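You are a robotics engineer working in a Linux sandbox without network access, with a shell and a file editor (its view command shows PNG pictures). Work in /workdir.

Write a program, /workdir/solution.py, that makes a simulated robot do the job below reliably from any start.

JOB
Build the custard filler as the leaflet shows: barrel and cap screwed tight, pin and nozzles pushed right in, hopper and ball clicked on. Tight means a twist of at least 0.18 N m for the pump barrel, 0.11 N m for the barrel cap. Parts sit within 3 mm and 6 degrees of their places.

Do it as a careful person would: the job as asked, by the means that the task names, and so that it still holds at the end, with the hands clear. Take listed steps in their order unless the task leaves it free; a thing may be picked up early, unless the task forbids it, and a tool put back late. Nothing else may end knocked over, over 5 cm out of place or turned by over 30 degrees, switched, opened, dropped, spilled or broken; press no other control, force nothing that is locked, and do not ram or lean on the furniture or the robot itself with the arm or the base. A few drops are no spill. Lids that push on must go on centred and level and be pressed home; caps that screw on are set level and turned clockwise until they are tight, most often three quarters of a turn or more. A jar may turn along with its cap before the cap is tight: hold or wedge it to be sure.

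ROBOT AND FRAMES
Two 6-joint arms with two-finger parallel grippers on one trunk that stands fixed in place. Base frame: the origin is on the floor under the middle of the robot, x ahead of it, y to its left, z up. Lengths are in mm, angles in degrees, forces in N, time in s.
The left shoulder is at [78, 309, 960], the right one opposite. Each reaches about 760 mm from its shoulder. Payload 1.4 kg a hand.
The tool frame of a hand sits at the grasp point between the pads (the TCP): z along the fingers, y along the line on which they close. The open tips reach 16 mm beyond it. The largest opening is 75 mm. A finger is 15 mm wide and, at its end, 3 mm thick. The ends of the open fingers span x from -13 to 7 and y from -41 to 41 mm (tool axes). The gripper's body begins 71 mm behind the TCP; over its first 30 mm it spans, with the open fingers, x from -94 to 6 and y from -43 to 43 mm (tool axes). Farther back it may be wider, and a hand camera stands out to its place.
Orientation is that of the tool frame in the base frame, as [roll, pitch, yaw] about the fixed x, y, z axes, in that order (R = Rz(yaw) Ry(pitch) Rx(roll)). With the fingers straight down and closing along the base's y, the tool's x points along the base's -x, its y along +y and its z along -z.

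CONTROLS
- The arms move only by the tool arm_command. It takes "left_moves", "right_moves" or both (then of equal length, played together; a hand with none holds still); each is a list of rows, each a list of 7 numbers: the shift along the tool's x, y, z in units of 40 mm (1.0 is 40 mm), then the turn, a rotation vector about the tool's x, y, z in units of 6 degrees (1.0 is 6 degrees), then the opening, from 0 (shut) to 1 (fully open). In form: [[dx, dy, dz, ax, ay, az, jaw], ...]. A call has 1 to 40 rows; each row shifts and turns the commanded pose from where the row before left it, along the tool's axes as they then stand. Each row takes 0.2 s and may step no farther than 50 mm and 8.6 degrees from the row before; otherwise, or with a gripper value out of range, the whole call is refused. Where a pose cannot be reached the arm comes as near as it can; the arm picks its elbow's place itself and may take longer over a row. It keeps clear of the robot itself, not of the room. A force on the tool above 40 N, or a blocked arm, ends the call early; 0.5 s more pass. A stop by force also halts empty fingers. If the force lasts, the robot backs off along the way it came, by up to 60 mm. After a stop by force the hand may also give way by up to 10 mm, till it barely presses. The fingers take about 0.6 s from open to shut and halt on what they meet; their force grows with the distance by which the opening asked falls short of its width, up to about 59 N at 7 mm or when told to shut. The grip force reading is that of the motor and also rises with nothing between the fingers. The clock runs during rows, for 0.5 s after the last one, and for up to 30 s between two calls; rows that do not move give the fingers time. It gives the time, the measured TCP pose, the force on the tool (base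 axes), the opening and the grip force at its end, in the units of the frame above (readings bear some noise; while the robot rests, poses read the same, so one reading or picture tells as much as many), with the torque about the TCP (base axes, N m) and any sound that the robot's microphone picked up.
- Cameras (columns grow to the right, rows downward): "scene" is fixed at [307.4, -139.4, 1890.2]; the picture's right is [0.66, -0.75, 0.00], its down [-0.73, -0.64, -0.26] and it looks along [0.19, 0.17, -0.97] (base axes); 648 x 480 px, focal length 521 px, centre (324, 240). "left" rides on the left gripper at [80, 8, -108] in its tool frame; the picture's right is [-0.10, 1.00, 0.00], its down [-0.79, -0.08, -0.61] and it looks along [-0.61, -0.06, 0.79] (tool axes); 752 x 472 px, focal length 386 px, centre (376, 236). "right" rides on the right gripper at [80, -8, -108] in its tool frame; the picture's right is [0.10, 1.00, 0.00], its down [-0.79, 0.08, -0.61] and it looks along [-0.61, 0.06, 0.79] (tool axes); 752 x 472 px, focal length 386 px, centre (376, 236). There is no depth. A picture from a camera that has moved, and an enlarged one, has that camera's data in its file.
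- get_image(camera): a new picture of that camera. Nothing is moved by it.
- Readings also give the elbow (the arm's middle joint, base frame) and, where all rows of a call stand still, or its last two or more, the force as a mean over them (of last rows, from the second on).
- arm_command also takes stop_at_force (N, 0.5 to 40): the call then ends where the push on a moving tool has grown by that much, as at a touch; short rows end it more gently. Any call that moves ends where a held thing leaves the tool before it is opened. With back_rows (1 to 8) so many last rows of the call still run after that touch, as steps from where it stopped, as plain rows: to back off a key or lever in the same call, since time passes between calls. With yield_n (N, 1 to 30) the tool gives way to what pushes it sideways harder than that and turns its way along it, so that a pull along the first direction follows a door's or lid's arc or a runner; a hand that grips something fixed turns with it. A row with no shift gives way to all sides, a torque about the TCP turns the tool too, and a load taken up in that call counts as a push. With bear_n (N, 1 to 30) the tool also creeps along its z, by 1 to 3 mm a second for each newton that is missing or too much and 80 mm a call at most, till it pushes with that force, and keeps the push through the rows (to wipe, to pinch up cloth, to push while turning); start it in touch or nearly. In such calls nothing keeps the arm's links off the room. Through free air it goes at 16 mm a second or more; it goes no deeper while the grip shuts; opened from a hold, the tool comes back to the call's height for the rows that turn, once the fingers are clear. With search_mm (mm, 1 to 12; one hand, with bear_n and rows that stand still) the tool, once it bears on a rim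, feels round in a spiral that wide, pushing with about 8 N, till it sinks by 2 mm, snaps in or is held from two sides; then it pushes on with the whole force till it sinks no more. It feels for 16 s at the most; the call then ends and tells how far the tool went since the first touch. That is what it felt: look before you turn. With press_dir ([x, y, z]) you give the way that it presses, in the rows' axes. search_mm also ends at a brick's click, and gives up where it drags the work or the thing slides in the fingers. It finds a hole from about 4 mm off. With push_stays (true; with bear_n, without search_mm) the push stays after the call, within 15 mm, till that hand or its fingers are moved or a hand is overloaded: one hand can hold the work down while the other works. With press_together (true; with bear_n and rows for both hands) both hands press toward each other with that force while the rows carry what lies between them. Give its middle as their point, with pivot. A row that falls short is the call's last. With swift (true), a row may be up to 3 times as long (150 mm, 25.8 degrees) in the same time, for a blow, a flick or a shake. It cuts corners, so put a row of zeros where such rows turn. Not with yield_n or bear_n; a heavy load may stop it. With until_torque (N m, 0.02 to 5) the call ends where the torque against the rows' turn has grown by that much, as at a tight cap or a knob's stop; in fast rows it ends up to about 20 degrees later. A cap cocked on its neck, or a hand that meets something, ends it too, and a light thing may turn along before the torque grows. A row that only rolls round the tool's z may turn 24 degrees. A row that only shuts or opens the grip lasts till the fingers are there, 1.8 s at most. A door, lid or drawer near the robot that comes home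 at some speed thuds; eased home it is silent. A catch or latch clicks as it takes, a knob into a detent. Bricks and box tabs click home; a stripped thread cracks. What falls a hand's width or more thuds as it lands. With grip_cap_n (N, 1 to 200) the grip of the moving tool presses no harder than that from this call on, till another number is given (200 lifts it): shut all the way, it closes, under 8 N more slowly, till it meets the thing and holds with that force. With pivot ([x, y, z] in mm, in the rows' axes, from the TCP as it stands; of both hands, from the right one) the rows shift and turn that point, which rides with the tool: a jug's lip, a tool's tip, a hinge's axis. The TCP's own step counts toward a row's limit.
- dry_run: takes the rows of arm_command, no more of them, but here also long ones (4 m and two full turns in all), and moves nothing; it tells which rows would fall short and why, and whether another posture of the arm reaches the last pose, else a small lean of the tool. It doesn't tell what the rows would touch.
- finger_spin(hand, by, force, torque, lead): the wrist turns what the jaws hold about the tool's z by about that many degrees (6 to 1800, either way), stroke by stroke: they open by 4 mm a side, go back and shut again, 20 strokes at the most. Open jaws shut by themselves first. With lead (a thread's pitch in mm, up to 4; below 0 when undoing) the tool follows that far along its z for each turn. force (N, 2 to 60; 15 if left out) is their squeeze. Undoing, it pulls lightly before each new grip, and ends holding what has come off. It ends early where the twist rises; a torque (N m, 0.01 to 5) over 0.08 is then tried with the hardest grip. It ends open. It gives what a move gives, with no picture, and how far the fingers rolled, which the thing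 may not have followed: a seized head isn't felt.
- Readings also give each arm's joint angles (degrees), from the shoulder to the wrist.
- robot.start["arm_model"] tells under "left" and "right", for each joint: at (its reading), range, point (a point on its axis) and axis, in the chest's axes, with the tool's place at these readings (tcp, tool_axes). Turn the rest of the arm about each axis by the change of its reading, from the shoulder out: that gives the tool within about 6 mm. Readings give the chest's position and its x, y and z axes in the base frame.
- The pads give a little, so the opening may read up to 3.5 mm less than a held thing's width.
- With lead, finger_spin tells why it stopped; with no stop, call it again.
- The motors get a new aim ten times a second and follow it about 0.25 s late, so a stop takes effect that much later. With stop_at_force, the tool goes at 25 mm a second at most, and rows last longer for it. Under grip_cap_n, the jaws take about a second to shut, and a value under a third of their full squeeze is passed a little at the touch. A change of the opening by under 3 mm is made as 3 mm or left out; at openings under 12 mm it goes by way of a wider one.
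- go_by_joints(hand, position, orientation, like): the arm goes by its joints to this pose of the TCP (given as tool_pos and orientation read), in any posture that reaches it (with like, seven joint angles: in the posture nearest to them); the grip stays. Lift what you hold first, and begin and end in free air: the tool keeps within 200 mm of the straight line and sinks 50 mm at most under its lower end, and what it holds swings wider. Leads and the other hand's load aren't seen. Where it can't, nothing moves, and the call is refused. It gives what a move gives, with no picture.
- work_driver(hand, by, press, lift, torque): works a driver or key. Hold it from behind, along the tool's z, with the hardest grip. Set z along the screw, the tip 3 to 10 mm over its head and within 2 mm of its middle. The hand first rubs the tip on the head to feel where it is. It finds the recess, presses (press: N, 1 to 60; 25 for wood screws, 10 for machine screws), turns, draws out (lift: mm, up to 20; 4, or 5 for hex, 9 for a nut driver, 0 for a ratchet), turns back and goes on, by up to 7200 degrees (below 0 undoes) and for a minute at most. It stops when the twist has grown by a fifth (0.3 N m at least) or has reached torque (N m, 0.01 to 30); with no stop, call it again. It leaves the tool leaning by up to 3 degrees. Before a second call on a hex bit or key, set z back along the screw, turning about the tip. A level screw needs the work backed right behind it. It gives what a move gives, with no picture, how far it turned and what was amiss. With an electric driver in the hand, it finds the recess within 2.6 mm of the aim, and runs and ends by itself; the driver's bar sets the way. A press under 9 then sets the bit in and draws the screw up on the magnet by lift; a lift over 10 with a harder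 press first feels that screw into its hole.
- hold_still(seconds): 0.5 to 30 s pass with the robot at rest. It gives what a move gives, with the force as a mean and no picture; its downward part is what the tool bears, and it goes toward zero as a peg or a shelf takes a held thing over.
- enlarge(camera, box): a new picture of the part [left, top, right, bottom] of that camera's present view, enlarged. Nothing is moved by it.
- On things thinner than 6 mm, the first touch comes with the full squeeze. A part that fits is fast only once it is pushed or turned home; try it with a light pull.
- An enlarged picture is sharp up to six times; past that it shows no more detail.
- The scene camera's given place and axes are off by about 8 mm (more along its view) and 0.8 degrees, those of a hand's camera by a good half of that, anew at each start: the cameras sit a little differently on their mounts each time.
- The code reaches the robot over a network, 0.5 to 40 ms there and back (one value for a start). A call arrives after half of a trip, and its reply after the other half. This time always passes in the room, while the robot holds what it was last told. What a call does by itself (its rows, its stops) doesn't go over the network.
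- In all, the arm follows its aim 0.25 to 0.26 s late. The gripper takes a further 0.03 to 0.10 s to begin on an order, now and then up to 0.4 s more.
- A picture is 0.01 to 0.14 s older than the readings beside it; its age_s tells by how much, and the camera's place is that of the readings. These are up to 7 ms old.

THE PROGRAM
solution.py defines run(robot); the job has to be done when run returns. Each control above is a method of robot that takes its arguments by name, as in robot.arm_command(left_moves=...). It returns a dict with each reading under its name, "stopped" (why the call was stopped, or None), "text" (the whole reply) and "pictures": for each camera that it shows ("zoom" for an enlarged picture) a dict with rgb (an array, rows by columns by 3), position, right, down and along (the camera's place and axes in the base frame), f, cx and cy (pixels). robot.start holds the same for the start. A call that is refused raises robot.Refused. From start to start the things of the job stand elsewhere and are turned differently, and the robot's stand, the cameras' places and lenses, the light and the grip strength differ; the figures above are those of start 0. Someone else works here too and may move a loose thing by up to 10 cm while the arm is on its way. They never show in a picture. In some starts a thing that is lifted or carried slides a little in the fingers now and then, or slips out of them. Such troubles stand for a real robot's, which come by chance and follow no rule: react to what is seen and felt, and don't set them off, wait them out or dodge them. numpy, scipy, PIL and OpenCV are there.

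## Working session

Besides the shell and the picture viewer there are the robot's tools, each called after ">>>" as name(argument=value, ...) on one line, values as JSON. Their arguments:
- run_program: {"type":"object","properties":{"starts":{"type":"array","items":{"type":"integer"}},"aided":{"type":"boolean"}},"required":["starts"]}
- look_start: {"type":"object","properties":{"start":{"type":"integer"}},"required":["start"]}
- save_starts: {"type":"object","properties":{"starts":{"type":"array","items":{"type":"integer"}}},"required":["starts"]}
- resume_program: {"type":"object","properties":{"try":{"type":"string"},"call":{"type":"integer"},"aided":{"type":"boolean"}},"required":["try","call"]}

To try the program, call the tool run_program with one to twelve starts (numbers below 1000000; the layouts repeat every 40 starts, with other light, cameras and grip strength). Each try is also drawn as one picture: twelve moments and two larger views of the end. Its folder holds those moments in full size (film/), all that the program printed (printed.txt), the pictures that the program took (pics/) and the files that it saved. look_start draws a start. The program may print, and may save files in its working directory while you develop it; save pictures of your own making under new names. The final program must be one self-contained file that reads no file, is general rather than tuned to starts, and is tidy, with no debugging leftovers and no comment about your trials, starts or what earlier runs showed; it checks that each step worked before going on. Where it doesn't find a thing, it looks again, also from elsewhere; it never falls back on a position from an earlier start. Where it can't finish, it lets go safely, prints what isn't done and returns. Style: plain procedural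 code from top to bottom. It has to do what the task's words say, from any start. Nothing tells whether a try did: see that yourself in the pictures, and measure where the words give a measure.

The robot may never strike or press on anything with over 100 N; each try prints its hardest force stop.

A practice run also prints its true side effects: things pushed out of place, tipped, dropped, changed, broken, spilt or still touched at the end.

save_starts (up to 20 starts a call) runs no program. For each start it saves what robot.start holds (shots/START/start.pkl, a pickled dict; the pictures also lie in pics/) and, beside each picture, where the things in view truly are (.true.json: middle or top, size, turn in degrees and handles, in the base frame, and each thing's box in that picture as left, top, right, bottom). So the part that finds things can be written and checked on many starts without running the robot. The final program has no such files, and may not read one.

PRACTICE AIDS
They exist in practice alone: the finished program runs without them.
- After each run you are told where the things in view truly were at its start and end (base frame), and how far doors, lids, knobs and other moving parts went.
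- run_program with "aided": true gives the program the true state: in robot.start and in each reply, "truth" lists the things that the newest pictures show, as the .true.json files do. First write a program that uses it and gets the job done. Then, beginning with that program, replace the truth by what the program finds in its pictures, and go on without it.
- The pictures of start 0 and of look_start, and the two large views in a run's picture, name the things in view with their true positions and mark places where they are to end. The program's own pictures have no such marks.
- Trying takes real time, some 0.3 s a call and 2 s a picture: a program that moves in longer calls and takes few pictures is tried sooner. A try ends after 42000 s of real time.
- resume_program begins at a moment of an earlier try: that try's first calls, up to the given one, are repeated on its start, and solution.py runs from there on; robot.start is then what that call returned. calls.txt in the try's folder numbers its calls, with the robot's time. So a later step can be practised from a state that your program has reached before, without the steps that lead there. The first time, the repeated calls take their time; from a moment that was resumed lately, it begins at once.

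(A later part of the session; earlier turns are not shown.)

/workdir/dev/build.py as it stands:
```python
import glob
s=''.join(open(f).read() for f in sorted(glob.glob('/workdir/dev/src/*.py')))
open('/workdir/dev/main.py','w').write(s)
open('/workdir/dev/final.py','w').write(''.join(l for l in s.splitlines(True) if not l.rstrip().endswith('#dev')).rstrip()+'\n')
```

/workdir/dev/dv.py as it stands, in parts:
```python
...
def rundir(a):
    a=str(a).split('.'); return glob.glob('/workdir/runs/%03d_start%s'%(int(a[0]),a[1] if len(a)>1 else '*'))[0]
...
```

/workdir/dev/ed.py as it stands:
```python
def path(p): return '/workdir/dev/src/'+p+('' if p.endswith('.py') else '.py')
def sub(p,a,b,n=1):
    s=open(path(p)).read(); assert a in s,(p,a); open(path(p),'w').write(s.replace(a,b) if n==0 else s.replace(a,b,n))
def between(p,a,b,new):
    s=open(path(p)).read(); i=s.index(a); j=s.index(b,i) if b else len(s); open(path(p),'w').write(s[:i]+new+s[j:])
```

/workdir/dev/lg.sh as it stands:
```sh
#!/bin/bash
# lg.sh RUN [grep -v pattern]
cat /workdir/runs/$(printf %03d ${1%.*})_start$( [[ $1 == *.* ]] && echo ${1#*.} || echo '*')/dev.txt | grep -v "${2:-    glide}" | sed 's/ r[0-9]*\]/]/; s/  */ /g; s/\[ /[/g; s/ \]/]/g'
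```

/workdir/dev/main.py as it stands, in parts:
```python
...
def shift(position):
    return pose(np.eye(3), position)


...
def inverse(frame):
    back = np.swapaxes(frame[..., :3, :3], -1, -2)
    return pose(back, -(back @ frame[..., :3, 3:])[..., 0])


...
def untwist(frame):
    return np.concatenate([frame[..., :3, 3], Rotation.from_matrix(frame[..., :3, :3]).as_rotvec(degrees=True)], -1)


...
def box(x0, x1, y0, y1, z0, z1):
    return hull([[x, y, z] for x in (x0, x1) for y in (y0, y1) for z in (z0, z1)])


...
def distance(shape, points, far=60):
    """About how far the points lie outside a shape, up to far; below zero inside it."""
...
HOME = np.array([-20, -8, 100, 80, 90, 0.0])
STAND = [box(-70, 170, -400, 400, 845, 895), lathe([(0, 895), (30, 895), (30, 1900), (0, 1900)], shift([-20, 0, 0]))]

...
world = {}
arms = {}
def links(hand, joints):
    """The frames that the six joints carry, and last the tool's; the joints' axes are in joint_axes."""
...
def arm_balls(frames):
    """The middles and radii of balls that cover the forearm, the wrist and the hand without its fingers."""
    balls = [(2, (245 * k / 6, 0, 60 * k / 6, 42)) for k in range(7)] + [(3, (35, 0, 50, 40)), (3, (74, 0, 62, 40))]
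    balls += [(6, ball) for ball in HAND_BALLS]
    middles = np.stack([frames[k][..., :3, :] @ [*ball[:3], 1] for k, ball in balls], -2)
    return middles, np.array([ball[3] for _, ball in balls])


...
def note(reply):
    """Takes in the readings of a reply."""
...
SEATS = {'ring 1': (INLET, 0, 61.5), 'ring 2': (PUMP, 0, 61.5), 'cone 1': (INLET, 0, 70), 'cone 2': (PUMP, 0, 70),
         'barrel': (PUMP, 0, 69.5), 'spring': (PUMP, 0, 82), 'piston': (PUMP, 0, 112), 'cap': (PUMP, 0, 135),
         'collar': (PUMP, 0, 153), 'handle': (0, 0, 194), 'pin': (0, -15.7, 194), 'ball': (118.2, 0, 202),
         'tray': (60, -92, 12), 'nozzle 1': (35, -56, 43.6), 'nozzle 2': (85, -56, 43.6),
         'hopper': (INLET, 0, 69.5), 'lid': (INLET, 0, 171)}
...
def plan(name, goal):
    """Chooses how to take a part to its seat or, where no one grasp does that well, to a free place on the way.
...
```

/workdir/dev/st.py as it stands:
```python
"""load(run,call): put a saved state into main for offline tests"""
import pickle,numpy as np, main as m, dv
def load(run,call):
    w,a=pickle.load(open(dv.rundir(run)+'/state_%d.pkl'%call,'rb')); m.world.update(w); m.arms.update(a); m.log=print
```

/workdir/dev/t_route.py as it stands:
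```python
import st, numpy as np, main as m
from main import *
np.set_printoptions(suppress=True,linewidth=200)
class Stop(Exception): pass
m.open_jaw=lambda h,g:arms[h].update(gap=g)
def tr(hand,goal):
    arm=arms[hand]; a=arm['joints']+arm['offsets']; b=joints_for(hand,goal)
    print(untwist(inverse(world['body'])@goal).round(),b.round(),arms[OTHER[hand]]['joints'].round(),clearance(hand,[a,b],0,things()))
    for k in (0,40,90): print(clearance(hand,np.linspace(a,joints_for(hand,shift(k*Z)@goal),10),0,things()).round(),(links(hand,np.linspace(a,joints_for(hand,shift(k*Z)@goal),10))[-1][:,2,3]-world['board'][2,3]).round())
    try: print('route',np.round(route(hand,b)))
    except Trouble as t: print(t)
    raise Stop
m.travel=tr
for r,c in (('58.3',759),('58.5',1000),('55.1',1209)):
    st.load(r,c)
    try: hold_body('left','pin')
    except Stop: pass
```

```bash
cd /workdir/dev; ./lg.sh 59.10 "    glide\|trim\|  fit" | sed -n '/STATE handle/,$p' | cut -c1-140 | head -42; ./lg.sh 59.17 "    glide\|trim" | sed -n '/STATE handle/,/\[800 /p' | cut -c1-140 | head -24
```

```text
[792 1083s] STATE handle
[792 1083s] grasp pin right tilt 34 1.13 0.92
[803 1098s] pick miss [-2.1 3.1 -0.1 -0.2 -0.3 -0.6]
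[804 1100s] gap 16.5 for 17.5 [-1.7 -0. 0.1 0.6 -0.2 -0.5]
[811 1108s] look pin [-1.7 -106.4 23.1 0.7 0.1 1.2] verr [0.4 2. 0.2]
[817 1114s] look pin [-1.9 -51.5 1.5 -0. 0.2 -0.3] verr [0.5 0.9 -0.6]
[822 1118s] look pin [-1.1 -52. 2.1 0.1 0.3 0.2] verr [0.1 1.4 0.1]
[827 1122s] look pin [-0.6 -52. -0.2 0.1 0.1 0.2] verr [0.6 1.4 -0.2]
[828 1125s] dip 0 [0. -37.5 0.2 -0.6 -0.2 0.1]
[831 1126s] look pin [-0.4 -38.5 1. 0.6 -0.2 -0.2] verr [0.2 0.8 0.1]
[837 1131s] look pin [0.5 -50. 1.8 -1.6 0.1 -0.2] verr [-0.1 1.3 -0.6]
[838 1134s] dip 0 [-1.7 -37.7 1.1 -0.7 -0.1 0.3]
[841 1134s] look pin [-1.4 -38.3 1. -0.6 -0.3 0.3] verr [0.1 1.1 -0.1]
[847 1140s] look pin [-0.2 -50.9 -2.1 -0.4 0.1 0.2] verr [0.1 1.5 -0.2]
[848 1142s] dip 1.2 [-1.1 -37.5 -1. -0.7 0.2 0.3]
[851 1143s] look pin [-1.2 -37.8 -1.4 -1.3 0.3 0.3] verr [0.2 1.6 -0.6]
[851 1143s] STATE entered pin
[852 1148s] TROUBLE there is no free way for the left arm
[852 1148s] STATE trouble
[860 1163s] look pin [0. -108.3 25.5 -1.5 -0.1 1.1] verr [1.1 1.1 0.2]
[866 1168s] look pin [3. -54.2 0.2 -0.3 0.6 -0.7] verr [0.4 1.1 0.1]
[871 1172s] look pin [1.6 -53. -0.9 -0.5 0.1 -0.3] verr [0. 1.4 -0.]
[872 1175s] dip 0 [1.3 -37.8 -0.5 -0.8 -0.1 0.1]
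[875 1176s] look pin [1.3 -38.4 0.1 1.3 -0. 0.7] verr [0.7 1. 0.4]
[881 1182s] look pin [1.1 -51.6 0.1 -1.9 0.2 -0.5] verr [0.6 0.7 -0.3]
[882 1185s] dip 0 [-1.5 -38. 1. -0.6 0.3 0.3]
[885 1186s] look pin [-1.1 -37.6 0.9 -0.5 0.2 0.5] verr [0.4 1.8 -0.2]
[885 1186s] STATE entered pin
[886 1187s] TROUBLE there is no free way for the left arm
[886 1187s] STATE trouble
[894 1209s] grasp pin right tilt 34 0.95 0.92
[905 1220s] pick miss [-0.5 0.8 0.5 -0.1 -0.1 -0.2]
[906 1221s] gap 16.5 for 17.5 [0.6 0.4 1.2 -0.1 0.1 -0.2]
[913 1228s] look pin [-0.4 -105.4 22.2 -0.4 0. 0.2] verr [0.9 1.9 0.1]
[919 1233s] look pin [1.6 -53.8 -0. -0.2 0.3 -0.6] verr [0. 1.5 -0.1]
[920 1236s] dip 0 [0.7 -36.2 -0.5 -0.3 -0.4 -0.3]
[923 1237s] look pin [0.4 -36.9 -0.2 1.1 -0.4 -0.4] verr [0.1 0.4 1.1]
[923 1237s] STATE entered pin
[924 1239s] TROUBLE there is no free way for the left arm
[924 1239s] STATE trouble
[927 1250s] STATE entered pin
[928 1251s] TROUBLE there is no free way for the left arm
[753 1005s] STATE handle
[753 1005s] grasp pin right tilt 34 0.99 0.95
[759 1015s] fit pin [759] q 0.58 d [2.1 -0.4 5.2 -0.5 -0.5 0.1]
[759 1015s] RESYNC [0.8 1.5 1.4 -2.9 0.8 1.3]
[764 1019s] fit pin [764] q 0.60 d [-0.7 0.8 0.6 0.1 0.1 0.1]
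[765 1020s] pick miss [-20.8 2.9 -27.3 -0.1 -0.5 -0.9]
[766 1022s] gap 0.0 for 17.5 [-20.8 2.8 -27.2 -0. -0.5 -0.8]
[768 1023s] grasp pin right tilt 34 1.04 0.95
[769 1024s] RESYNC [-0.2 6.7 4.2 -11.1 1. 0.6]
[775 1030s] fit pin [775] q 0.60 d [0.1 -0.2 0.3 -0. -0. 0.1]
[779 1033s] fit pin [779] q 0.61 d [-0.1 0.4 -0.1 0.1 0.1 0.1]
[780 1034s] pick miss [-20.6 2.3 -28.4 0.5 -0.8 -0.4]
[781 1035s] gap 0.0 for 17.5 [-20.5 2.4 -28.5 0.5 -0.8 -0.4]
[783 1037s] grasp pin right tilt 34 1.05 0.95
[784 1038s] RESYNC [-0. 6.8 3.5 -9.8 0.5 -0.2]
[790 1044s] fit pin [790] q 0.59 d [0.2 -0.3 -0.1 -0.1 -0.1 -0.1]
[794 1047s] fit pin [794] q 0.56 d [0.5 0.2 -0.1 0. 0. 0.1]
[795 1048s] pick miss [-18.4 -2.5 -29.1 0.2 -0.6 -0.9]
[796 1049s] gap 0.0 for 17.5 [-18.5 -2.6 -29.1 0.3 -0.6 -0.8]
[798 1052s] grasp pin right tilt 34 1.06 0.95
[799 1052s] RESYNC [2. 5.7 4.6 -11. 1.3 2.3]
[805 1058s] fit pin [805] q 0.58 d [-0.4 0.1 -0.1 0. 0. -0.1]
[805 1058s] RESYNC [0.3 1. 0.7 -1.4 0.6 0.6]
[810 1062s] fit pin [810] q 0.59 d [-0. -0.2 0.2 -0. -0. -0.1]
```

```bash
cd /workdir/dev; python3 - <<'E'
import pickle,sys,numpy as np,st,dv
from main import *
np.set_printoptions(suppress=True,linewidth=200)
st.load('59.17',753); hand='right'
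L=pickle.load(open(dv.rundir('59.17')+'/log.pkl','rb'))
for k,c,kw,r in L:
    if 755<=k<=768 and 'right_force' in r:
        note(r); fr=links(hand,[arms[hand]['joints']+arms[hand]['offsets']])
        mid,rad=arm_balls(fr); d=distance(STAND,mid[0],200)-rad; j=d.argmin()
        print(k,c[:4],r['right_joint angles'],r['right_tool_pos'],r['right_force'],'stand',d[j].round(),j,mid[0,j].round(),[l[:230] for l in r['text'].split('\n') if 'short' in l or 'clear' in l or 'reach' in l])
E
python3 -c "
import cv2,glob
f=sorted(glob.glob('/workdir/runs/059_start17/film/*.png')); print(f[-4:]); im=cv2.imread(f[-2]); print(im.shape); cv2.imwrite('/workdir/view/m.png',im)"
```

```text
755 arm_ [-101.0, -5.3, 0.0, 150.1, 15.4, 59.4, -46.3] [71.2, -542.8, 827.1] [0.5, -1.8, -0.4] stand 17.0 31 [ -27. -443.  871.] []
756 arm_ [-100.5, -5.8, 0.0, 150.0, 17.3, 59.0, -46.2] [75.7, -536.8, 828.6] [-0.1, 0.0, -1.1] stand 13.0 31 [ -25. -439.  873.] []
757 arm_ [-100.3, -4.2, 0.0, 150.4, 14.2, 59.4, -46.2] [74.3, -542.7, 822.9] [-0.7, -0.3, 1.4] stand 18.0 31 [ -25. -444.  867.] ["right hand out of reach, approached as far as the arm can: row 2 (row 2: the arm would meet the robot's body; short by 5.0 mm and 0.0 degrees)"]
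758 hold [-100.3, -4.2, 0.0, 150.4, 14.2, 59.4, -46.2] [74.3, -542.6, 822.8] [-0.2, 1.3, 1.4] stand 18.0 31 [ -25. -444.  867.] []
760 go_b [-100.3, -4.1, 0.0, 150.4, 14.2, 59.4, -46.2] [74.1, -542.1, 822.3] [-0.6, 0.6, -0.5] stand 18.0 31 [ -25. -444.  867.] []
761 arm_ [-99.8, -5.6, 0.0, 150.8, 15.1, 58.7, -45.6] [79.1, -538.9, 826.3] [-1.4, -2.2, -0.4] stand 15.0 31 [ -22. -441.  869.] []
762 arm_ [-99.7, -5.2, 0.0, 151.1, 14.0, 58.8, -45.5] [79.0, -540.5, 824.9] [-1.4, -0.3, 0.3] stand 16.0 31 [ -22. -442.  867.] ["right hand out of reach, approached as far as the arm can: row 1 (row 1: the arm would meet the robot's body; short by 6.0 mm and 1.0 degrees)"]
763 hold [-99.6, -5.2, 0.0, 151.1, 14.0, 58.8, -45.3] [79.3, -540.3, 824.7] [-0.6, 0.2, 0.0] stand 16.0 31 [ -21. -442.  867.] []
765 arm_ [-100.1, -5.2, 0.0, 151.2, 14.3, 58.8, -46.0] [77.5, -539.7, 824.3] [0.8, -1.3, 1.2] stand 16.0 31 [ -22. -442.  867.] ["right hand out of reach, approached as far as the arm can: row 3 (row 3: the arm would meet the robot's body; short by 7.0 mm and 0.0 degrees)"]
766 arm_ [-100.0, -5.2, 0.0, 151.2, 14.2, 58.8, -45.9] [77.6, -539.8, 824.2] [0.6, -2.0, 2.7] stand 16.0 31 [ -22. -442.  867.] []
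767 arm_ [-100.2, -5.2, 0.0, 151.1, 14.3, 58.7, -46.0] [77.2, -540.0, 824.5] [2.5, 0.0, 2.7] stand 16.0 31 [ -23. -442.  867.] []
768 arm_ [-99.9, -12.7, 0.0, 145.9, 26.7, 58.7, -45.6] [78.5, -539.5, 864.9] [-0.4, 0.7, -0.7] stand 15.0 31 [ -22. -441.  907.] []
['/workdir/runs/059_start17/film/08_1003s.png', '/workdir/runs/059_start17/film/09_1170s.png', '/workdir/runs/059_start17/film/10_1437s.png', '/workdir/runs/059_start17/film/11_1642s.png']
(400, 640, 3)
```

View /workdir/view/m.png

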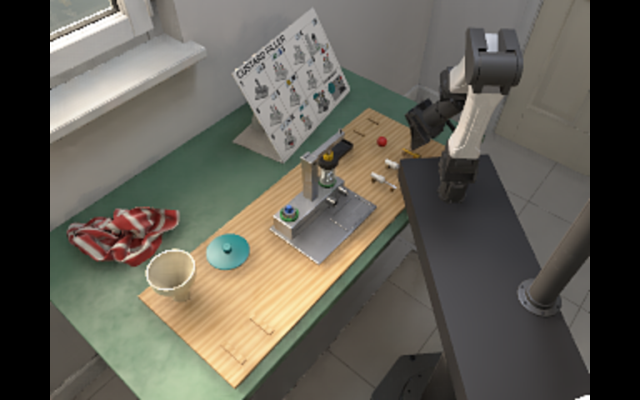

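```bash
cd /workdir/dev; python3 - <<'E'
from ed import *
sub('d_arm',"STAND = [box(-70, 170, -400, 400, 845, 895),","STAND = [box(-90, 190, -420, 420, 825, 895),")
E
python3 build.py; sed -i "s/for r,c in .*/for r,c in (('59.10',851),('59.10',923)):/" t_route.py; python3 t_route.py; python3 - <<'E'
import st,numpy as np,main as m
from main import *
np.set_printoptions(suppress=True,linewidth=200)
st.load('59.17',753)
for name in ('pin','nozzle 1','nozzle 2','ball','tray','hopper'):
    r=plan(name,world['body']@shift(SEATS[name])); print(name,r[0],r[-1],untwist(inverse(world['board'])@r[3]).round())
E
```

```text
[-105. -114.   58.  -24.  136.    9.] [ 24.  25. 123.   2.  60. -40.] [ 41.  31.  72.  51. 111.  37.] [36.   22.94]
[36. 36. 36. 36. 36. 36. 36. 36. 24. 23.] [277. 252. 227. 201. 176. 151. 127. 104.  82.  62.]
[36. 36. 36. 36. 36. 36. 36. 36. 19.  1.] [277. 256. 235. 214. 194. 174. 154. 136. 118. 102.]
[ 36.  36.  36.  36.  36.  36.  36.  33.   9. -17.] [277. 261. 246. 231. 216. 202. 188. 175. 163. 152.]
there is no free way for the left arm
[-105. -114.   58.  -24.  136.    9.] [ 24.  24. 123.   2.  60. -40.] [ 40.  32.  72.  51. 110.  37.] [36.  21.9]
[36. 36. 36. 36. 36. 36. 36. 36. 25. 22.] [280. 255. 230. 204. 178. 153. 128. 105.  82.  62.]
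[36. 36. 36. 36. 36. 36. 36. 36. 20.  2.] [280. 259. 238. 217. 196. 176. 156. 137. 119. 102.]
[ 36.  36.  36.  36.  36.  36.  36.  32.   8. -16.] [280. 264. 249. 233. 218. 204. 190. 176. 164. 152.]
there is no free way for the left arm
  grasp pin right tilt 26 0.8 0.76
pin right True [ -0. -17. 196.   0.  -1.   0.]
  grasp nozzle 1 right tilt 2 0.89 1.05
  grasp nozzle 1 right tilt 38 1.08 0.76
  grasp nozzle 1 right tilt 2 0.89 1.0
  grasp nozzle 1 right tilt 38 1.09 0.76
  grasp nozzle 1 right tilt 2 0.89 0.92
  grasp nozzle 1 right tilt 38 1.1 0.76
  grasp nozzle 1 right tilt 2 0.89 1.1
  grasp nozzle 1 right tilt 38 1.09 0.76
  grasp nozzle 1 right tilt 2 0.89 1.1
  grasp nozzle 1 right tilt 38 1.1 0.76
  grasp nozzle 1 right tilt 2 0.89 1.1
  grasp nozzle 1 right tilt 38 1.12 0.76
  grasp nozzle 1 right tilt 2 0.89 1.09
  grasp nozzle 1 right tilt 34 1.04 0.55
  grasp nozzle 1 right tilt 2 0.89 1.09
  grasp nozzle 1 right tilt 38 1.11 0.76
  grasp nozzle 1 right tilt 2 0.89 1.09
  grasp nozzle 1 right tilt 38 1.11 0.76
  grasp nozzle 1 right tilt 2 0.89 1.11
  grasp nozzle 1 right tilt 34 0.55 0.55
  grasp nozzle 1 right tilt 2 0.89 1.11
  grasp nozzle 1 right tilt 38 1.09 0.76
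  grasp nozzle 1 right tilt 2 0.89 1.11
  grasp nozzle 1 right tilt 38 1.1 0.76
  grasp nozzle 1 right tilt 10 0.66 0.32
  grasp nozzle 1 right tilt 34 0.34 0.55
  grasp nozzle 1 right tilt 18 0.29 0.15
  grasp nozzle 1 right tilt 38 0.61 0.76
  grasp nozzle 1 right tilt 38 0.6 0.76
  grasp nozzle 1 right tilt 22 0.09 0.03
  grasp nozzle 1 right tilt 34 0.05 0.55
  grasp nozzle 1 right tilt 38 0.23 0.76
  grasp nozzle 1 right tilt 46 0.24 0.13
  grasp nozzle 1 right tilt 6 0.74 0.71
  grasp nozzle 1 right tilt 38 0.63 0.76
  grasp nozzle 1 right tilt 10 0.66 0.7
  grasp nozzle 1 right tilt 38 0.92 0.76
  grasp nozzle 1 right tilt 14 0.5 0.66
  grasp nozzle 1 right tilt 38 1.08 0.76
  grasp nozzle 1 right tilt 2 0.81 0.92
  grasp nozzle 1 right tilt 38 1.08 0.76
  grasp nozzle 1 right tilt 2 0.89 1.0
  grasp nozzle 1 right tilt 38 1.1 0.76
  grasp nozzle 1 right tilt 2 0.89 1.07
  grasp nozzle 1 right tilt 38 0.87 0.76
  grasp nozzle 1 right tilt 6 0.74 0.84
  grasp nozzle 1 right tilt 38 1.09 0.76
  grasp nozzle 1 right tilt 2 0.89 0.92
  grasp nozzle 1 right tilt 38 1.09 0.76
  grasp nozzle 1 right tilt 2 0.89 0.86
  grasp nozzle 1 right tilt 38 0.87 0.76
  grasp nozzle 1 right tilt 14 0.5 0.46
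  grasp nozzle 1 right tilt 34 0.48 0.55
  grasp nozzle 1 right tilt 10 0.66 0.29
  grasp nozzle 1 right tilt 38 0.57 0.76
  grasp nozzle 1 right tilt 18 0.29 0.17
  grasp nozzle 1 right tilt 38 0.5 0.76
  grasp nozzle 1 right tilt 2 0.89 0.1
  grasp nozzle 1 right tilt 10 0.66 0.01
  grasp nozzle 1 right tilt 30 0.14 0.18
  grasp nozzle 1 right tilt 2 0.89 0.92
  grasp nozzle 1 right tilt 2 0.89 1.11
  grasp nozzle 1 right tilt 30 0.22 0.18
  grasp nozzle 1 right tilt 2 0.89 1.11
  grasp nozzle 1 right tilt 38 0.99 0.76
  grasp nozzle 1 right tilt 2 0.89 0.95
  grasp nozzle 1 right tilt 30 0.1 0.18
  grasp nozzle 1 right tilt 2 0.89 0.64
  grasp nozzle 1 right tilt 2 0.81 0.77
  grasp nozzle 1 right tilt 34 0.19 0.55
  grasp nozzle 1 right tilt 2 0.89 0.36
  grasp nozzle 1 right tilt 2 0.89 0.76
  grasp nozzle 1 right tilt 2 0.89 0.9
  grasp nozzle 1 right tilt 2 0.89 0.81
  grasp nozzle 1 right tilt 34 0.22 0.55
  grasp nozzle 1 right tilt 2 0.81 0.49
  grasp nozzle 1 right tilt 30 0.06 0.18
  grasp nozzle 1 right tilt 6 0.74 0.7
  grasp nozzle 1 right tilt 38 1.09 0.76
  grasp nozzle 1 right tilt 2 0.81 0.84
  grasp nozzle 1 right tilt 38 0.93 0.76
  grasp nozzle 1 right tilt 6 0.74 0.72
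  grasp nozzle 1 right tilt 34 0.61 0.55
  grasp nozzle 1 right tilt 2 0.89 0.31
nozzle 1 right False [240.  -0.  10.   0.   0.  20.]
  grasp nozzle 2 right tilt 2 0.16 1.05
  grasp nozzle 2 right tilt 2 0.16 1.0
  grasp nozzle 2 right tilt 2 0.16 0.92
  grasp nozzle 2 right tilt 2 0.16 1.1
  grasp nozzle 2 right tilt 2 0.16 1.1
  grasp nozzle 2 right tilt 2 0.16 1.1
  grasp nozzle 2 right tilt 2 0.16 1.09
  grasp nozzle 2 right tilt 2 0.16 1.09
  grasp nozzle 2 right tilt 2 0.16 1.09
  grasp nozzle 2 right tilt 2 0.16 1.11
  grasp nozzle 2 right tilt 2 0.16 1.11
  grasp nozzle 2 right tilt 2 0.16 1.11
  grasp nozzle 2 right tilt 2 0.16 0.1
  grasp nozzle 2 right tilt 2 0.16 0.63
  grasp nozzle 2 right tilt 2 0.16 0.49
  grasp nozzle 2 right tilt 2 0.16 0.09
  grasp nozzle 2 right tilt 2 0.16 0.54
  grasp nozzle 2 right tilt 2 0.16 1.0
  grasp nozzle 2 right tilt 2 0.16 1.07
  grasp nozzle 2 right tilt 2 0.16 0.44
  grasp nozzle 2 right tilt 2 0.16 0.92
  grasp nozzle 2 right tilt 2 0.16 0.86
  grasp nozzle 2 right tilt 2 0.16 0.18
  grasp nozzle 2 right tilt 2 0.16 0.07
  grasp nozzle 2 right tilt 2 0.16 0.1
  grasp nozzle 2 right tilt 2 0.16 0.92
  grasp nozzle 2 right tilt 2 0.16 1.11
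  grasp nozzle 2 right tilt 2 0.16 1.11
  grasp nozzle 2 right tilt 2 0.16 0.95
  grasp nozzle 2 right tilt 2 0.16 0.64
  grasp nozzle 2 right tilt 2 0.16 0.77
  grasp nozzle 2 right tilt 2 0.16 0.53
  grasp nozzle 2 right tilt 2 0.16 0.61
  grasp nozzle 2 right tilt 2 0.16 0.59
  grasp nozzle 2 right tilt 2 0.16 0.53
  grasp nozzle 2 right tilt 2 0.16 0.45
  grasp nozzle 2 right tilt 2 0.16 0.51
  grasp nozzle 2 right tilt 2 0.16 0.66
  grasp nozzle 2 right tilt 2 0.16 0.49Traceback (most recent call last):
  File "<stdin>", line 6, in <module>
  File "/workdir/dev/main.py", line 1143, in plan
    raise Trouble('the %s is out of reach' % name)
main.Trouble: the nozzle 2 is out of reach
```

```bash
cd /workdir; ls; ls dev dev/src; wc -l dev/src/*.py dev/final.py; cat solution.py | head -30
```

```text
dev
pics
runs
shots
solution.py
start0
view
dev:
__pycache__
all3.pkl
ba.py
ba2.py
ba3.py
base.py
body0.pkl
body0.py
body1.pkl
build.py
cal24.pkl
calls.py
cams2.pkl
col.py
data.py
drift.py
dv.py
e1.py
ed.py
ex1.py
final.py
fine.py
fing.py
geo.py
go.py
kerr.py
kin0.py
layout.pkl
leaf.py
lg.sh
m1.py
main.py
mont.py
montf.py
ref.py
rows.py
show.py
sm.sh
springs.pkl
src
src_v6
src_v7
src_v8
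st.py
stiff.py
t1.py
t10.py
t11.py
t12.py
t2.py
t3.py
t4.py
t5.py
t6.py
t7.py
t8.py
t9.py
t_route.py
tp.py
tq.py
tr.py
ts.py
wrap.py
wt.py
zooms.sh

dev/src:
a_geometry.py
b_kit.py
c_vision.py
d_arm.py
e_looking.py
f_planning.py
g_handling.py
h_job.py
   218 dev/src/a_geometry.py
    77 dev/src/b_kit.py
   152 dev/src/c_vision.py
   341 dev/src/d_arm.py
   243 dev/src/e_looking.py
   143 dev/src/f_planning.py
   561 dev/src/g_handling.py
   110 dev/src/h_job.py
  1821 dev/final.py
  3666 total
import sys
sys.path.insert(0,'/workdir/dev')
from wrap import *
from main import *
from wrap import log
def job():
    m.world['done']=[]
    try:
        get_ready(); save('ready'); build()
    finally:
        stand_back()
def run(robot):
    begin(robot,None); guarded(job)
```

```bash
cd /workdir/dev; cat src/a_geometry.py src/b_kit.py
```

```text
"""Builds the custard filler of the leaflet.

The hand cameras find each part by laying a model's edges on the picture. The same fit, with the part in the
fingers and its seat in one view, steers it in, and afterwards tells whether it is home.

Lengths are in mm, angles in degrees, forces in N and torques in N m. Poses are 4 x 4 matrices. The body's frame
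has its origin on the board under the post, x toward the pump, y away from the nozzles and z up.
"""
import heapq
import itertools

import cv2
import numpy as np
from scipy.optimize import least_squares
from scipy.spatial import ConvexHull
from scipy.spatial.transform import Rotation


class Trouble(Exception):
    """Something did not go as planned."""


# ---------------------------------------------------------------- poses

X, Y, Z = np.eye(3)


def pose(rotation, position):
    result = np.zeros(np.broadcast_shapes(np.shape(rotation)[:-2], np.shape(position)[:-1]) + (4, 4))
    result[..., :3, :3], result[..., :3, 3], result[..., 3, 3] = rotation, position, 1
    return result


def shift(position):
    return pose(np.eye(3), position)


def turn(axis, angle=1.0):
    """A turn about an axis through the origin; a list of angles gives a list of poses."""
    return pose(Rotation.from_rotvec(np.multiply.outer(angle, axis), degrees=True).as_matrix(), np.zeros(3))


def inverse(frame):
    back = np.swapaxes(frame[..., :3, :3], -1, -2)
    return pose(back, -(back @ frame[..., :3, 3:])[..., 0])


def carried(frame, points):
    """The points of a frame, given in the frame that holds it."""
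    return np.asarray(points, float) @ frame[:3, :3].T + frame[:3, 3]


def twist(numbers):
    """The pose of a shift and a rotation vector."""
    return shift(numbers[:3]) @ turn(numbers[3:6])


def untwist(frame):
    return np.concatenate([frame[..., :3, 3], Rotation.from_matrix(frame[..., :3, :3]).as_rotvec(degrees=True)], -1)


def pointing(heading, tilt):
    """The tool with its fingers tilted from straight down toward a heading, the camera behind them."""
    return turn(Z, heading) @ turn(Y, 180 - tilt)


def length(vector):
    return np.linalg.norm(vector, axis=-1)


# ---------------------------------------------------------------- shapes: lists of convex or turned solids

def hull(corners, sharp=True):
    """A convex solid with flat faces. One that is not sharp shows only the edges that lie on its silhouette."""
    corners = np.array(corners, float)
    skin = ConvexHull(corners)
    joins = sorted((*sorted(np.delete(face, k)), i, j) for i, face in enumerate(skin.simplices)
                   for k, j in enumerate(skin.neighbors[i])
                   if j > i and skin.equations[i, :3] @ skin.equations[j, :3] < (0.97 if sharp else 0.9999))
    edges, faces = corners[np.array(joins)[:, :2]], skin.equations[np.array(joins)[:, 2:]]
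    return dict(frame=np.eye(4), planes=np.unique(skin.equations.round(5), axis=0), middle=corners.mean(0), opaque=True,
                radius=length(corners - corners.mean(0)).max(), **(dict(lines=edges) if sharp else dict(folds=(edges, faces))))


def box(x0, x1, y0, y1, z0, z1):
    return hull([[x, y, z] for x in (x0, x1) for y in (y0, y1) for z in (z0, z1)])


def rounded(x, y, z, radius):
    """Points round a level rectangle from -x to x and from -y to y, with rounded corners."""
    angles = np.radians([0, 30, 60, 90])
    corner = np.c_[x - radius * (1 - np.cos(angles)), y - radius * (1 - np.sin(angles)), z + 0 * angles]
    return np.vstack([corner, corner[::-1] * [-1, 1, 1], corner * [-1, -1, 1], corner[::-1] * [1, -1, 1]])


def lathe(profile, frame=np.eye(4), opaque=True):
    """A solid turned about z from (radius, height) corners; a third entry marks a corner that shows no edge."""
    profile = np.array([(*corner, 0)[:3] for corner in profile], float)
    section = np.vstack([profile[:, :2] + nudge for nudge in ([0, 0], [-0.01, 0], [0, 0.01])])
    section[section[:, 0] <= 0, 0] = -50
    low, high = profile[:, 1].min(), profile[:, 1].max()
    return dict(frame=frame, profile=profile, section=ConvexHull(section).equations, middle=Z * (low + high) / 2,
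                radius=np.hypot(profile[:, 0].max(), (high - low) / 2), opaque=opaque)


def tube(outer, inner, low, high, frame=np.eye(4), opaque=True):
    return lathe([(inner, low), (outer, low), (outer, high), (inner, high), (inner, low, 1)], frame, opaque)


def sphere(radius, height):
    """A sphere whose middle lies on z, with a flat foot at the origin."""
    angles = np.linspace(-np.arcsin(height / radius), np.pi / 2, 12)
    return dict(lathe([(radius * np.cos(a), height + radius * np.sin(a), 1) for a in angles]), sphere=(radius, height))


def hoop(radius, wire, height):
    """A level ring of round wire; wire is the wire's radius."""
    return dict(tube(radius + wire, radius - wire, height - wire, height + wire, opaque=False), hoop=(radius, wire, height))


def placed(shape, frame):
    return [{**solid, 'frame': frame @ solid['frame']} for solid in shape]


def distance(shape, points, far=60):
    """About how far the points lie outside a shape, up to far; below zero inside it."""
    flat = points.reshape(-1, 3)
    result = np.full(len(flat), float(far))
    for solid in shape:
        offset = flat - carried(solid['frame'], solid['middle'])
        near = np.flatnonzero(np.einsum('ij,ij->i', offset, offset) < (solid['radius'] + far) ** 2)
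        local = carried(np.linalg.inv(solid['frame']), flat[near])
        if 'planes' in solid:
            outside = local @ solid['planes'][:, :3].T + solid['planes'][:, 3]
        else:
            outside = np.c_[length(local[:, :2]), local[:, 2]] @ solid['section'][:, :2].T + solid['section'][:, 2]
        result[near] = np.minimum(result[near], outside.max(1))
    return result.reshape(points.shape[:-1])


def outline(shape, eye, step):
    """Points along the edges of a shape as seen from eye, and the directions of those edges."""
    points, directions = [np.zeros((0, 3))], [np.zeros((0, 3))]
    for solid in shape:
        frame, lines = solid['frame'], list(solid.get('lines', []))
        local, circles = carried(np.linalg.inv(frame), eye), []
        if 'folds' in solid:
            edges, faces = solid['folds']
            lines.extend(edges[np.prod(faces @ [*local, 1], 1) < 0])
        elif 'sphere' in solid:
            radius, height = solid['sphere']
            sight = local - height * Z
            frame = frame @ pose(Rotation.align_vectors([sight], [Z])[0].as_matrix(), height * Z)
            circles = [(radius * np.sqrt(1 - min(1, radius ** 2 / (sight @ sight))), radius ** 2 / length(sight))]
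        elif 'hoop' in solid:
            radius, wire, height = solid['hoop']
            spin = turn(Z, np.linspace(0, 360, int(2 * np.pi * radius / step) + 4)[1:])
            middles, along = radius * spin[:, :3, 0] + height * Z, spin[:, :3, 1]
            across = np.cross(along, local - middles)
            points += [carried(frame, middles + side * across / length(across)[:, None]) for side in (wire, -wire)]
            directions += [along @ frame[:3, :3].T] * 2
        elif 'profile' in solid:
            circles = [(radius, height) for radius, height, smooth in solid['profile'] if radius > 0 and not smooth]
            for (r0, z0, _), (r1, z1, _) in zip(solid['profile'], solid['profile'][1:]):
                graze = (r0 + (r1 - r0) / (z1 - z0) * (local[2] - z0)) / length(local[:2]) if z1 > z0 + 0.3 else 1
                if abs(graze) < 1:
                    for angle in np.arctan2(local[1], local[0]) + np.array([1, -1]) * np.arccos(graze):
                        lines.append([[r * np.cos(angle), r * np.sin(angle), z] for r, z in ((r0, z0), (r1, z1))])
        for radius, height in circles:
            angles = np.linspace(0, 2 * np.pi, int(2 * np.pi * radius / step) + 4)[1:]
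            cos, sin = np.cos(angles), np.sin(angles)
            points.append(carried(frame, np.c_[radius * cos, radius * sin, height + 0 * cos]))
            directions.append(np.c_[-sin, cos, 0 * cos] @ frame[:3, :3].T)
        for line in lines:
            start, end = carried(frame, line)
            count = max(1, int(length(end - start) / step))
            points.append(start + np.outer((np.arange(count) + 0.5) / count, end - start))
            directions.append(np.tile((end - start) / length(end - start), (count, 1)))
    return np.vstack(points), np.vstack(directions)


def hidden(shape, points, eye, slack):
    """Which points a shape hides from eye, when it is shrunk by slack (or grown, if that is below zero)."""
    result = np.zeros(len(points), bool)
    span = length(eye - points)
    rays = (points - eye) / span[:, None]
    for solid in shape:
        middle = carried(solid['frame'], solid['middle']) - eye
        near = np.flatnonzero(middle @ middle - (rays @ middle) ** 2 < (solid['radius'] + 3) ** 2)
        if not solid['opaque'] or not len(near):
            continue
        back = np.linalg.inv(solid['frame'])
        p = carried(back, points[near])
        v = carried(back, eye) - p
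        with np.errstate(divide='ignore', invalid='ignore'):
            if 'planes' in solid:
                speed = v @ solid['planes'][:, :3].T
                t = -(p @ solid['planes'][:, :3].T + solid['planes'][:, 3] + slack) / speed
                result[near] |= np.where(speed < 0, t, 0).max(1).clip(0) < np.where(speed >= 0, t, 1).min(1).clip(None, 1)
                continue
            first = max(6 * slack, 0) / span[near]
            for (r0, z0, _), (r1, z1, _) in zip(solid['profile'], solid['profile'][1:]):
                if z0 == z1:
                    t = (z0 - p[:, 2]) / v[:, 2]
                    r = length(p[:, :2] + t[:, None] * v[:, :2])
                    result[near] |= (t > first) & (t < 1) & (r >= min(r0, r1)) & (r < max(r0, r1) - slack)
                    continue
                k = (r1 - r0) / (z1 - z0)
                r = r0 + k * (p[:, 2] - z0) - slack * np.sign(z1 - z0) * np.hypot(1, k)
                a = v[:, 0] ** 2 + v[:, 1] ** 2 - (k * v[:, 2]) ** 2
                b = p[:, 0] * v[:, 0] + p[:, 1] * v[:, 1] - r * k * v[:, 2]
                root = np.sqrt(b * b - a * (p[:, 0] ** 2 + p[:, 1] ** 2 - r * r))
                for t in ((-b - root) / a, (-b + root) / a):
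                    z = p[:, 2] + t * v[:, 2]
                    result[near] |= (t > first) & (t < 1) & (z > min(z0, z1)) & (z < max(z0, z1))
    return result


# ---------------------------------------------------------------- the kit

ALONG_Y = turn(X, -90)
INLET, PUMP = -80, 70
BODY = [
    box(-119.4, 124.4, -129.3, 39.2, 2.2, 11.6), box(-109.6, 103.9, -31, 31, 11.6, 61.5),
    *[lathe([(16.9, 61.5), (16.9, 79.5, 1), (15.6, 82), (11.9, 82), (11.9, 70, 1), (0, 70)], shift([x, 0, 0]))
      for x in (INLET, PUMP)],
    *[lathe([(0, -31), (8.9, -31, 1), (8.9, -56), (11.2, -56), (11.2, -31)], shift([x, 0, 43.6]) @ ALONG_Y)
      for x in (35, 85)],
    box(-11.8, 11.8, -15.7, 15.7, 61.5, 185.6), box(-15, -11.8, -15.7, 15.7, 170.6, 206),
    box(-11.8, 11.8, -15.7, -8.7, 185.6, 206), box(-11.8, 11.8, 8.7, 15.7, 185.6, 206),
    lathe([(5, -15.7)], shift([0, 0, 194]) @ ALONG_Y),
    *[box(20, 100, y - 1.4, y + 1.4, 11.6, 16.6) for y in (-123.7, -60.5)],
    *[box(x - 1.5, x + 1.5, -121.2, -63, 11.6, 16.6) for x in (6.5, 113.5)]]

# Upright parts have their origin in the middle of their foot, the handle in its hole, and the pin and the nozzles
# in the shoulder that seats, with y along the way in. rest: the origin's height over the board. axis: what the part
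# is round about. colour: the logarithms of red / green, blue / green and brightness, each against the board's wood.
KIT = {
    'hopper': dict(rest=0, axis=Z, colour=(-0.08, 0.08, 0.0), shape=[
        lathe([(0, 0), (21.9, 0), (21.9, 32, 1)]),
        lathe([(0, 32), (21.9, 32, 1), (52.4, 82.7, 1), (52.4, 108.8), (49, 108.8), (49, 83, 1), (0, 83)])]),
    'lid': dict(rest=0, axis=Z, colour=(-0.75, 0.25, 0.0), shape=[
        lathe([(0, 7), (54, 7), (54, 10.4), (0, 10.4)]), lathe([(0, 10.4), (50, 10.4, 1), (0, 12)]),
        lathe([(0, 11.6), (9.9, 11.6), (12, 27.9), (10.3, 30), (0, 30)])]),
    'tray': dict(rest=0, axis=None, colour=(-0.12, 0.22, -1.1), shape=[
        dict(hull(np.vstack([rounded(50 - k, 28.1 - k, z, 5.7 - k) for k, z in ((2.3, 0), (0, 2.3), (0, 15.8), (2.2, 18))]), False),
             lines=np.roll(rounded(47.6, 26.3, 18, 3), 1, 0).reshape(4, 4, 3)[:, :2])]),
    'handle': dict(rest=16, axis=None, colour=(-0.11, 0.18, -0.2), shape=[
        box(-10.7, 127.8, -7.6, 7.6, -7.67, 7.67),
        lathe([(3.9, 7.7), (3.9, 21.7, 1), (2.5, 24), (0, 24)], shift([118.2, 0, 0])),
        *[lathe([(5, y)], ALONG_Y) for y in (-7.6, 7.6)]]),
    'cap': dict(rest=0, axis=Z, colour=(-0.11, 0.2, -0.9), shape=[
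        lathe([(0, 0.2), (27.65, 0.2), (27.65, 18), (6.9, 18), (6.9, 12, 1), (0, 12)])]),
    'ball': dict(rest=0, axis=Z, colour=(0.8, 0.15, -0.9), shape=[sphere(16.5, 15)]),
    'ring': dict(rest=7, axis=Z, colour=(-0.6, -0.25, -0.5), shape=[
        lathe([(18, 0.4), (24, 0.4), (24, 7.35), (23.45, 8), (18.6, 8), (18, 7.35, 1), (18, 0.4, 1)])]),
    'collar': dict(rest=0, axis=Z, colour=(0.05, -0.75, -0.2), shape=[
        lathe([(6.65, 0.4), (13, 0.2), (13, 13.2), (12.45, 14), (7.6, 14), (6.65, 12.7), (6.65, 0.4, 1)])]),
    'cone': dict(rest=0, axis=Z, colour=(-0.38, 0.68, -0.8), shape=[
        lathe([(0, 0), (8.5, 0), (10, 2, 1), (10, 6), (0, 6)]), lathe([(5.95, 6), (5.95, 23, 1), (5.1, 25), (0, 25)])]),
    'pin': dict(rest=20, axis=Y, colour=(0.09, -0.58, -0.3), shape=[
        lathe([(0, -16), (7.87, -16), (8.8, -14.85), (8.8, -0.2), (0, -0.2)], ALONG_Y),
        lathe([(3.98, 0), (3.98, 36.6), (1.5, 42), (0, 42)], ALONG_Y)]),
    'nozzle': dict(rest=20, axis=Y, colour=(-0.13, 0.2, 0.15), shape=[
        lathe([(0, -18.1), (5.9, -18.1), (9.8, -14), (9.8, 0), (0, 0)], ALONG_Y),
        lathe([(7, 0), (7, 22.5), (0, 22.5)], ALONG_Y),
        lathe([(0, -60.6), (2, -60.6), (3.05, -56.3), (3.05, -18.1)], ALONG_Y)]),
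    'piston': dict(rest=0, axis=Z, colour=(-0.11, 0.2, 0.0), shape=[
        lathe([(0, 0.1), (16.5, 0.1), (16.5, 13.9), (0, 13.9)]),
        lathe([(6, 13.9), (6, 70.6, 1), (5.15, 73), (0, 73)])]),
    'spring': dict(rest=0, axis=Z, colour=(-0.1, 0.18, -0.1), shape=[
        tube(15.8, 13.4, z - 1.2, z + 1.2, opaque=False) for z in (1.3, 28.7)] + [
        lathe([(0, 2), (15.6, 2, 1), (15.6, 28, 1), (0, 28)], opaque=False)]),
    'barrel': dict(rest=0, axis=Z, colour=(-0.1, 0.15, -0.1), shape=[tube(22, 19.2, 0.2, 75, opaque=False)]),
}


def kind(name):
    return KIT[name.split()[0]]


def filling(shape, low, high, count):
    """Points spread evenly over where the distance from a shape lies between low and high."""
    edges = outline(shape, np.array([300.0, 200, 100]), 3)[0]
    points = np.random.default_rng(0).uniform(edges.min(0) - max(high, 0), edges.max(0) + max(high, 0), (6000, 3))
    gap = distance(shape, points)
    return points[(gap > low) & (gap < high)][:count]


for part in KIT.values():
    part['inside'], part['around'] = filling(part['shape'], -99, -0.5, 24), filling(part['shape'], 6, 12, 24)
    part['skin'] = filling(part['shape'], -2, 0, 60)
    part['middle'], part['low'] = part['skin'].mean(0), outline(part['shape'], 500 * X, 1)[0][:, 2].min()
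```

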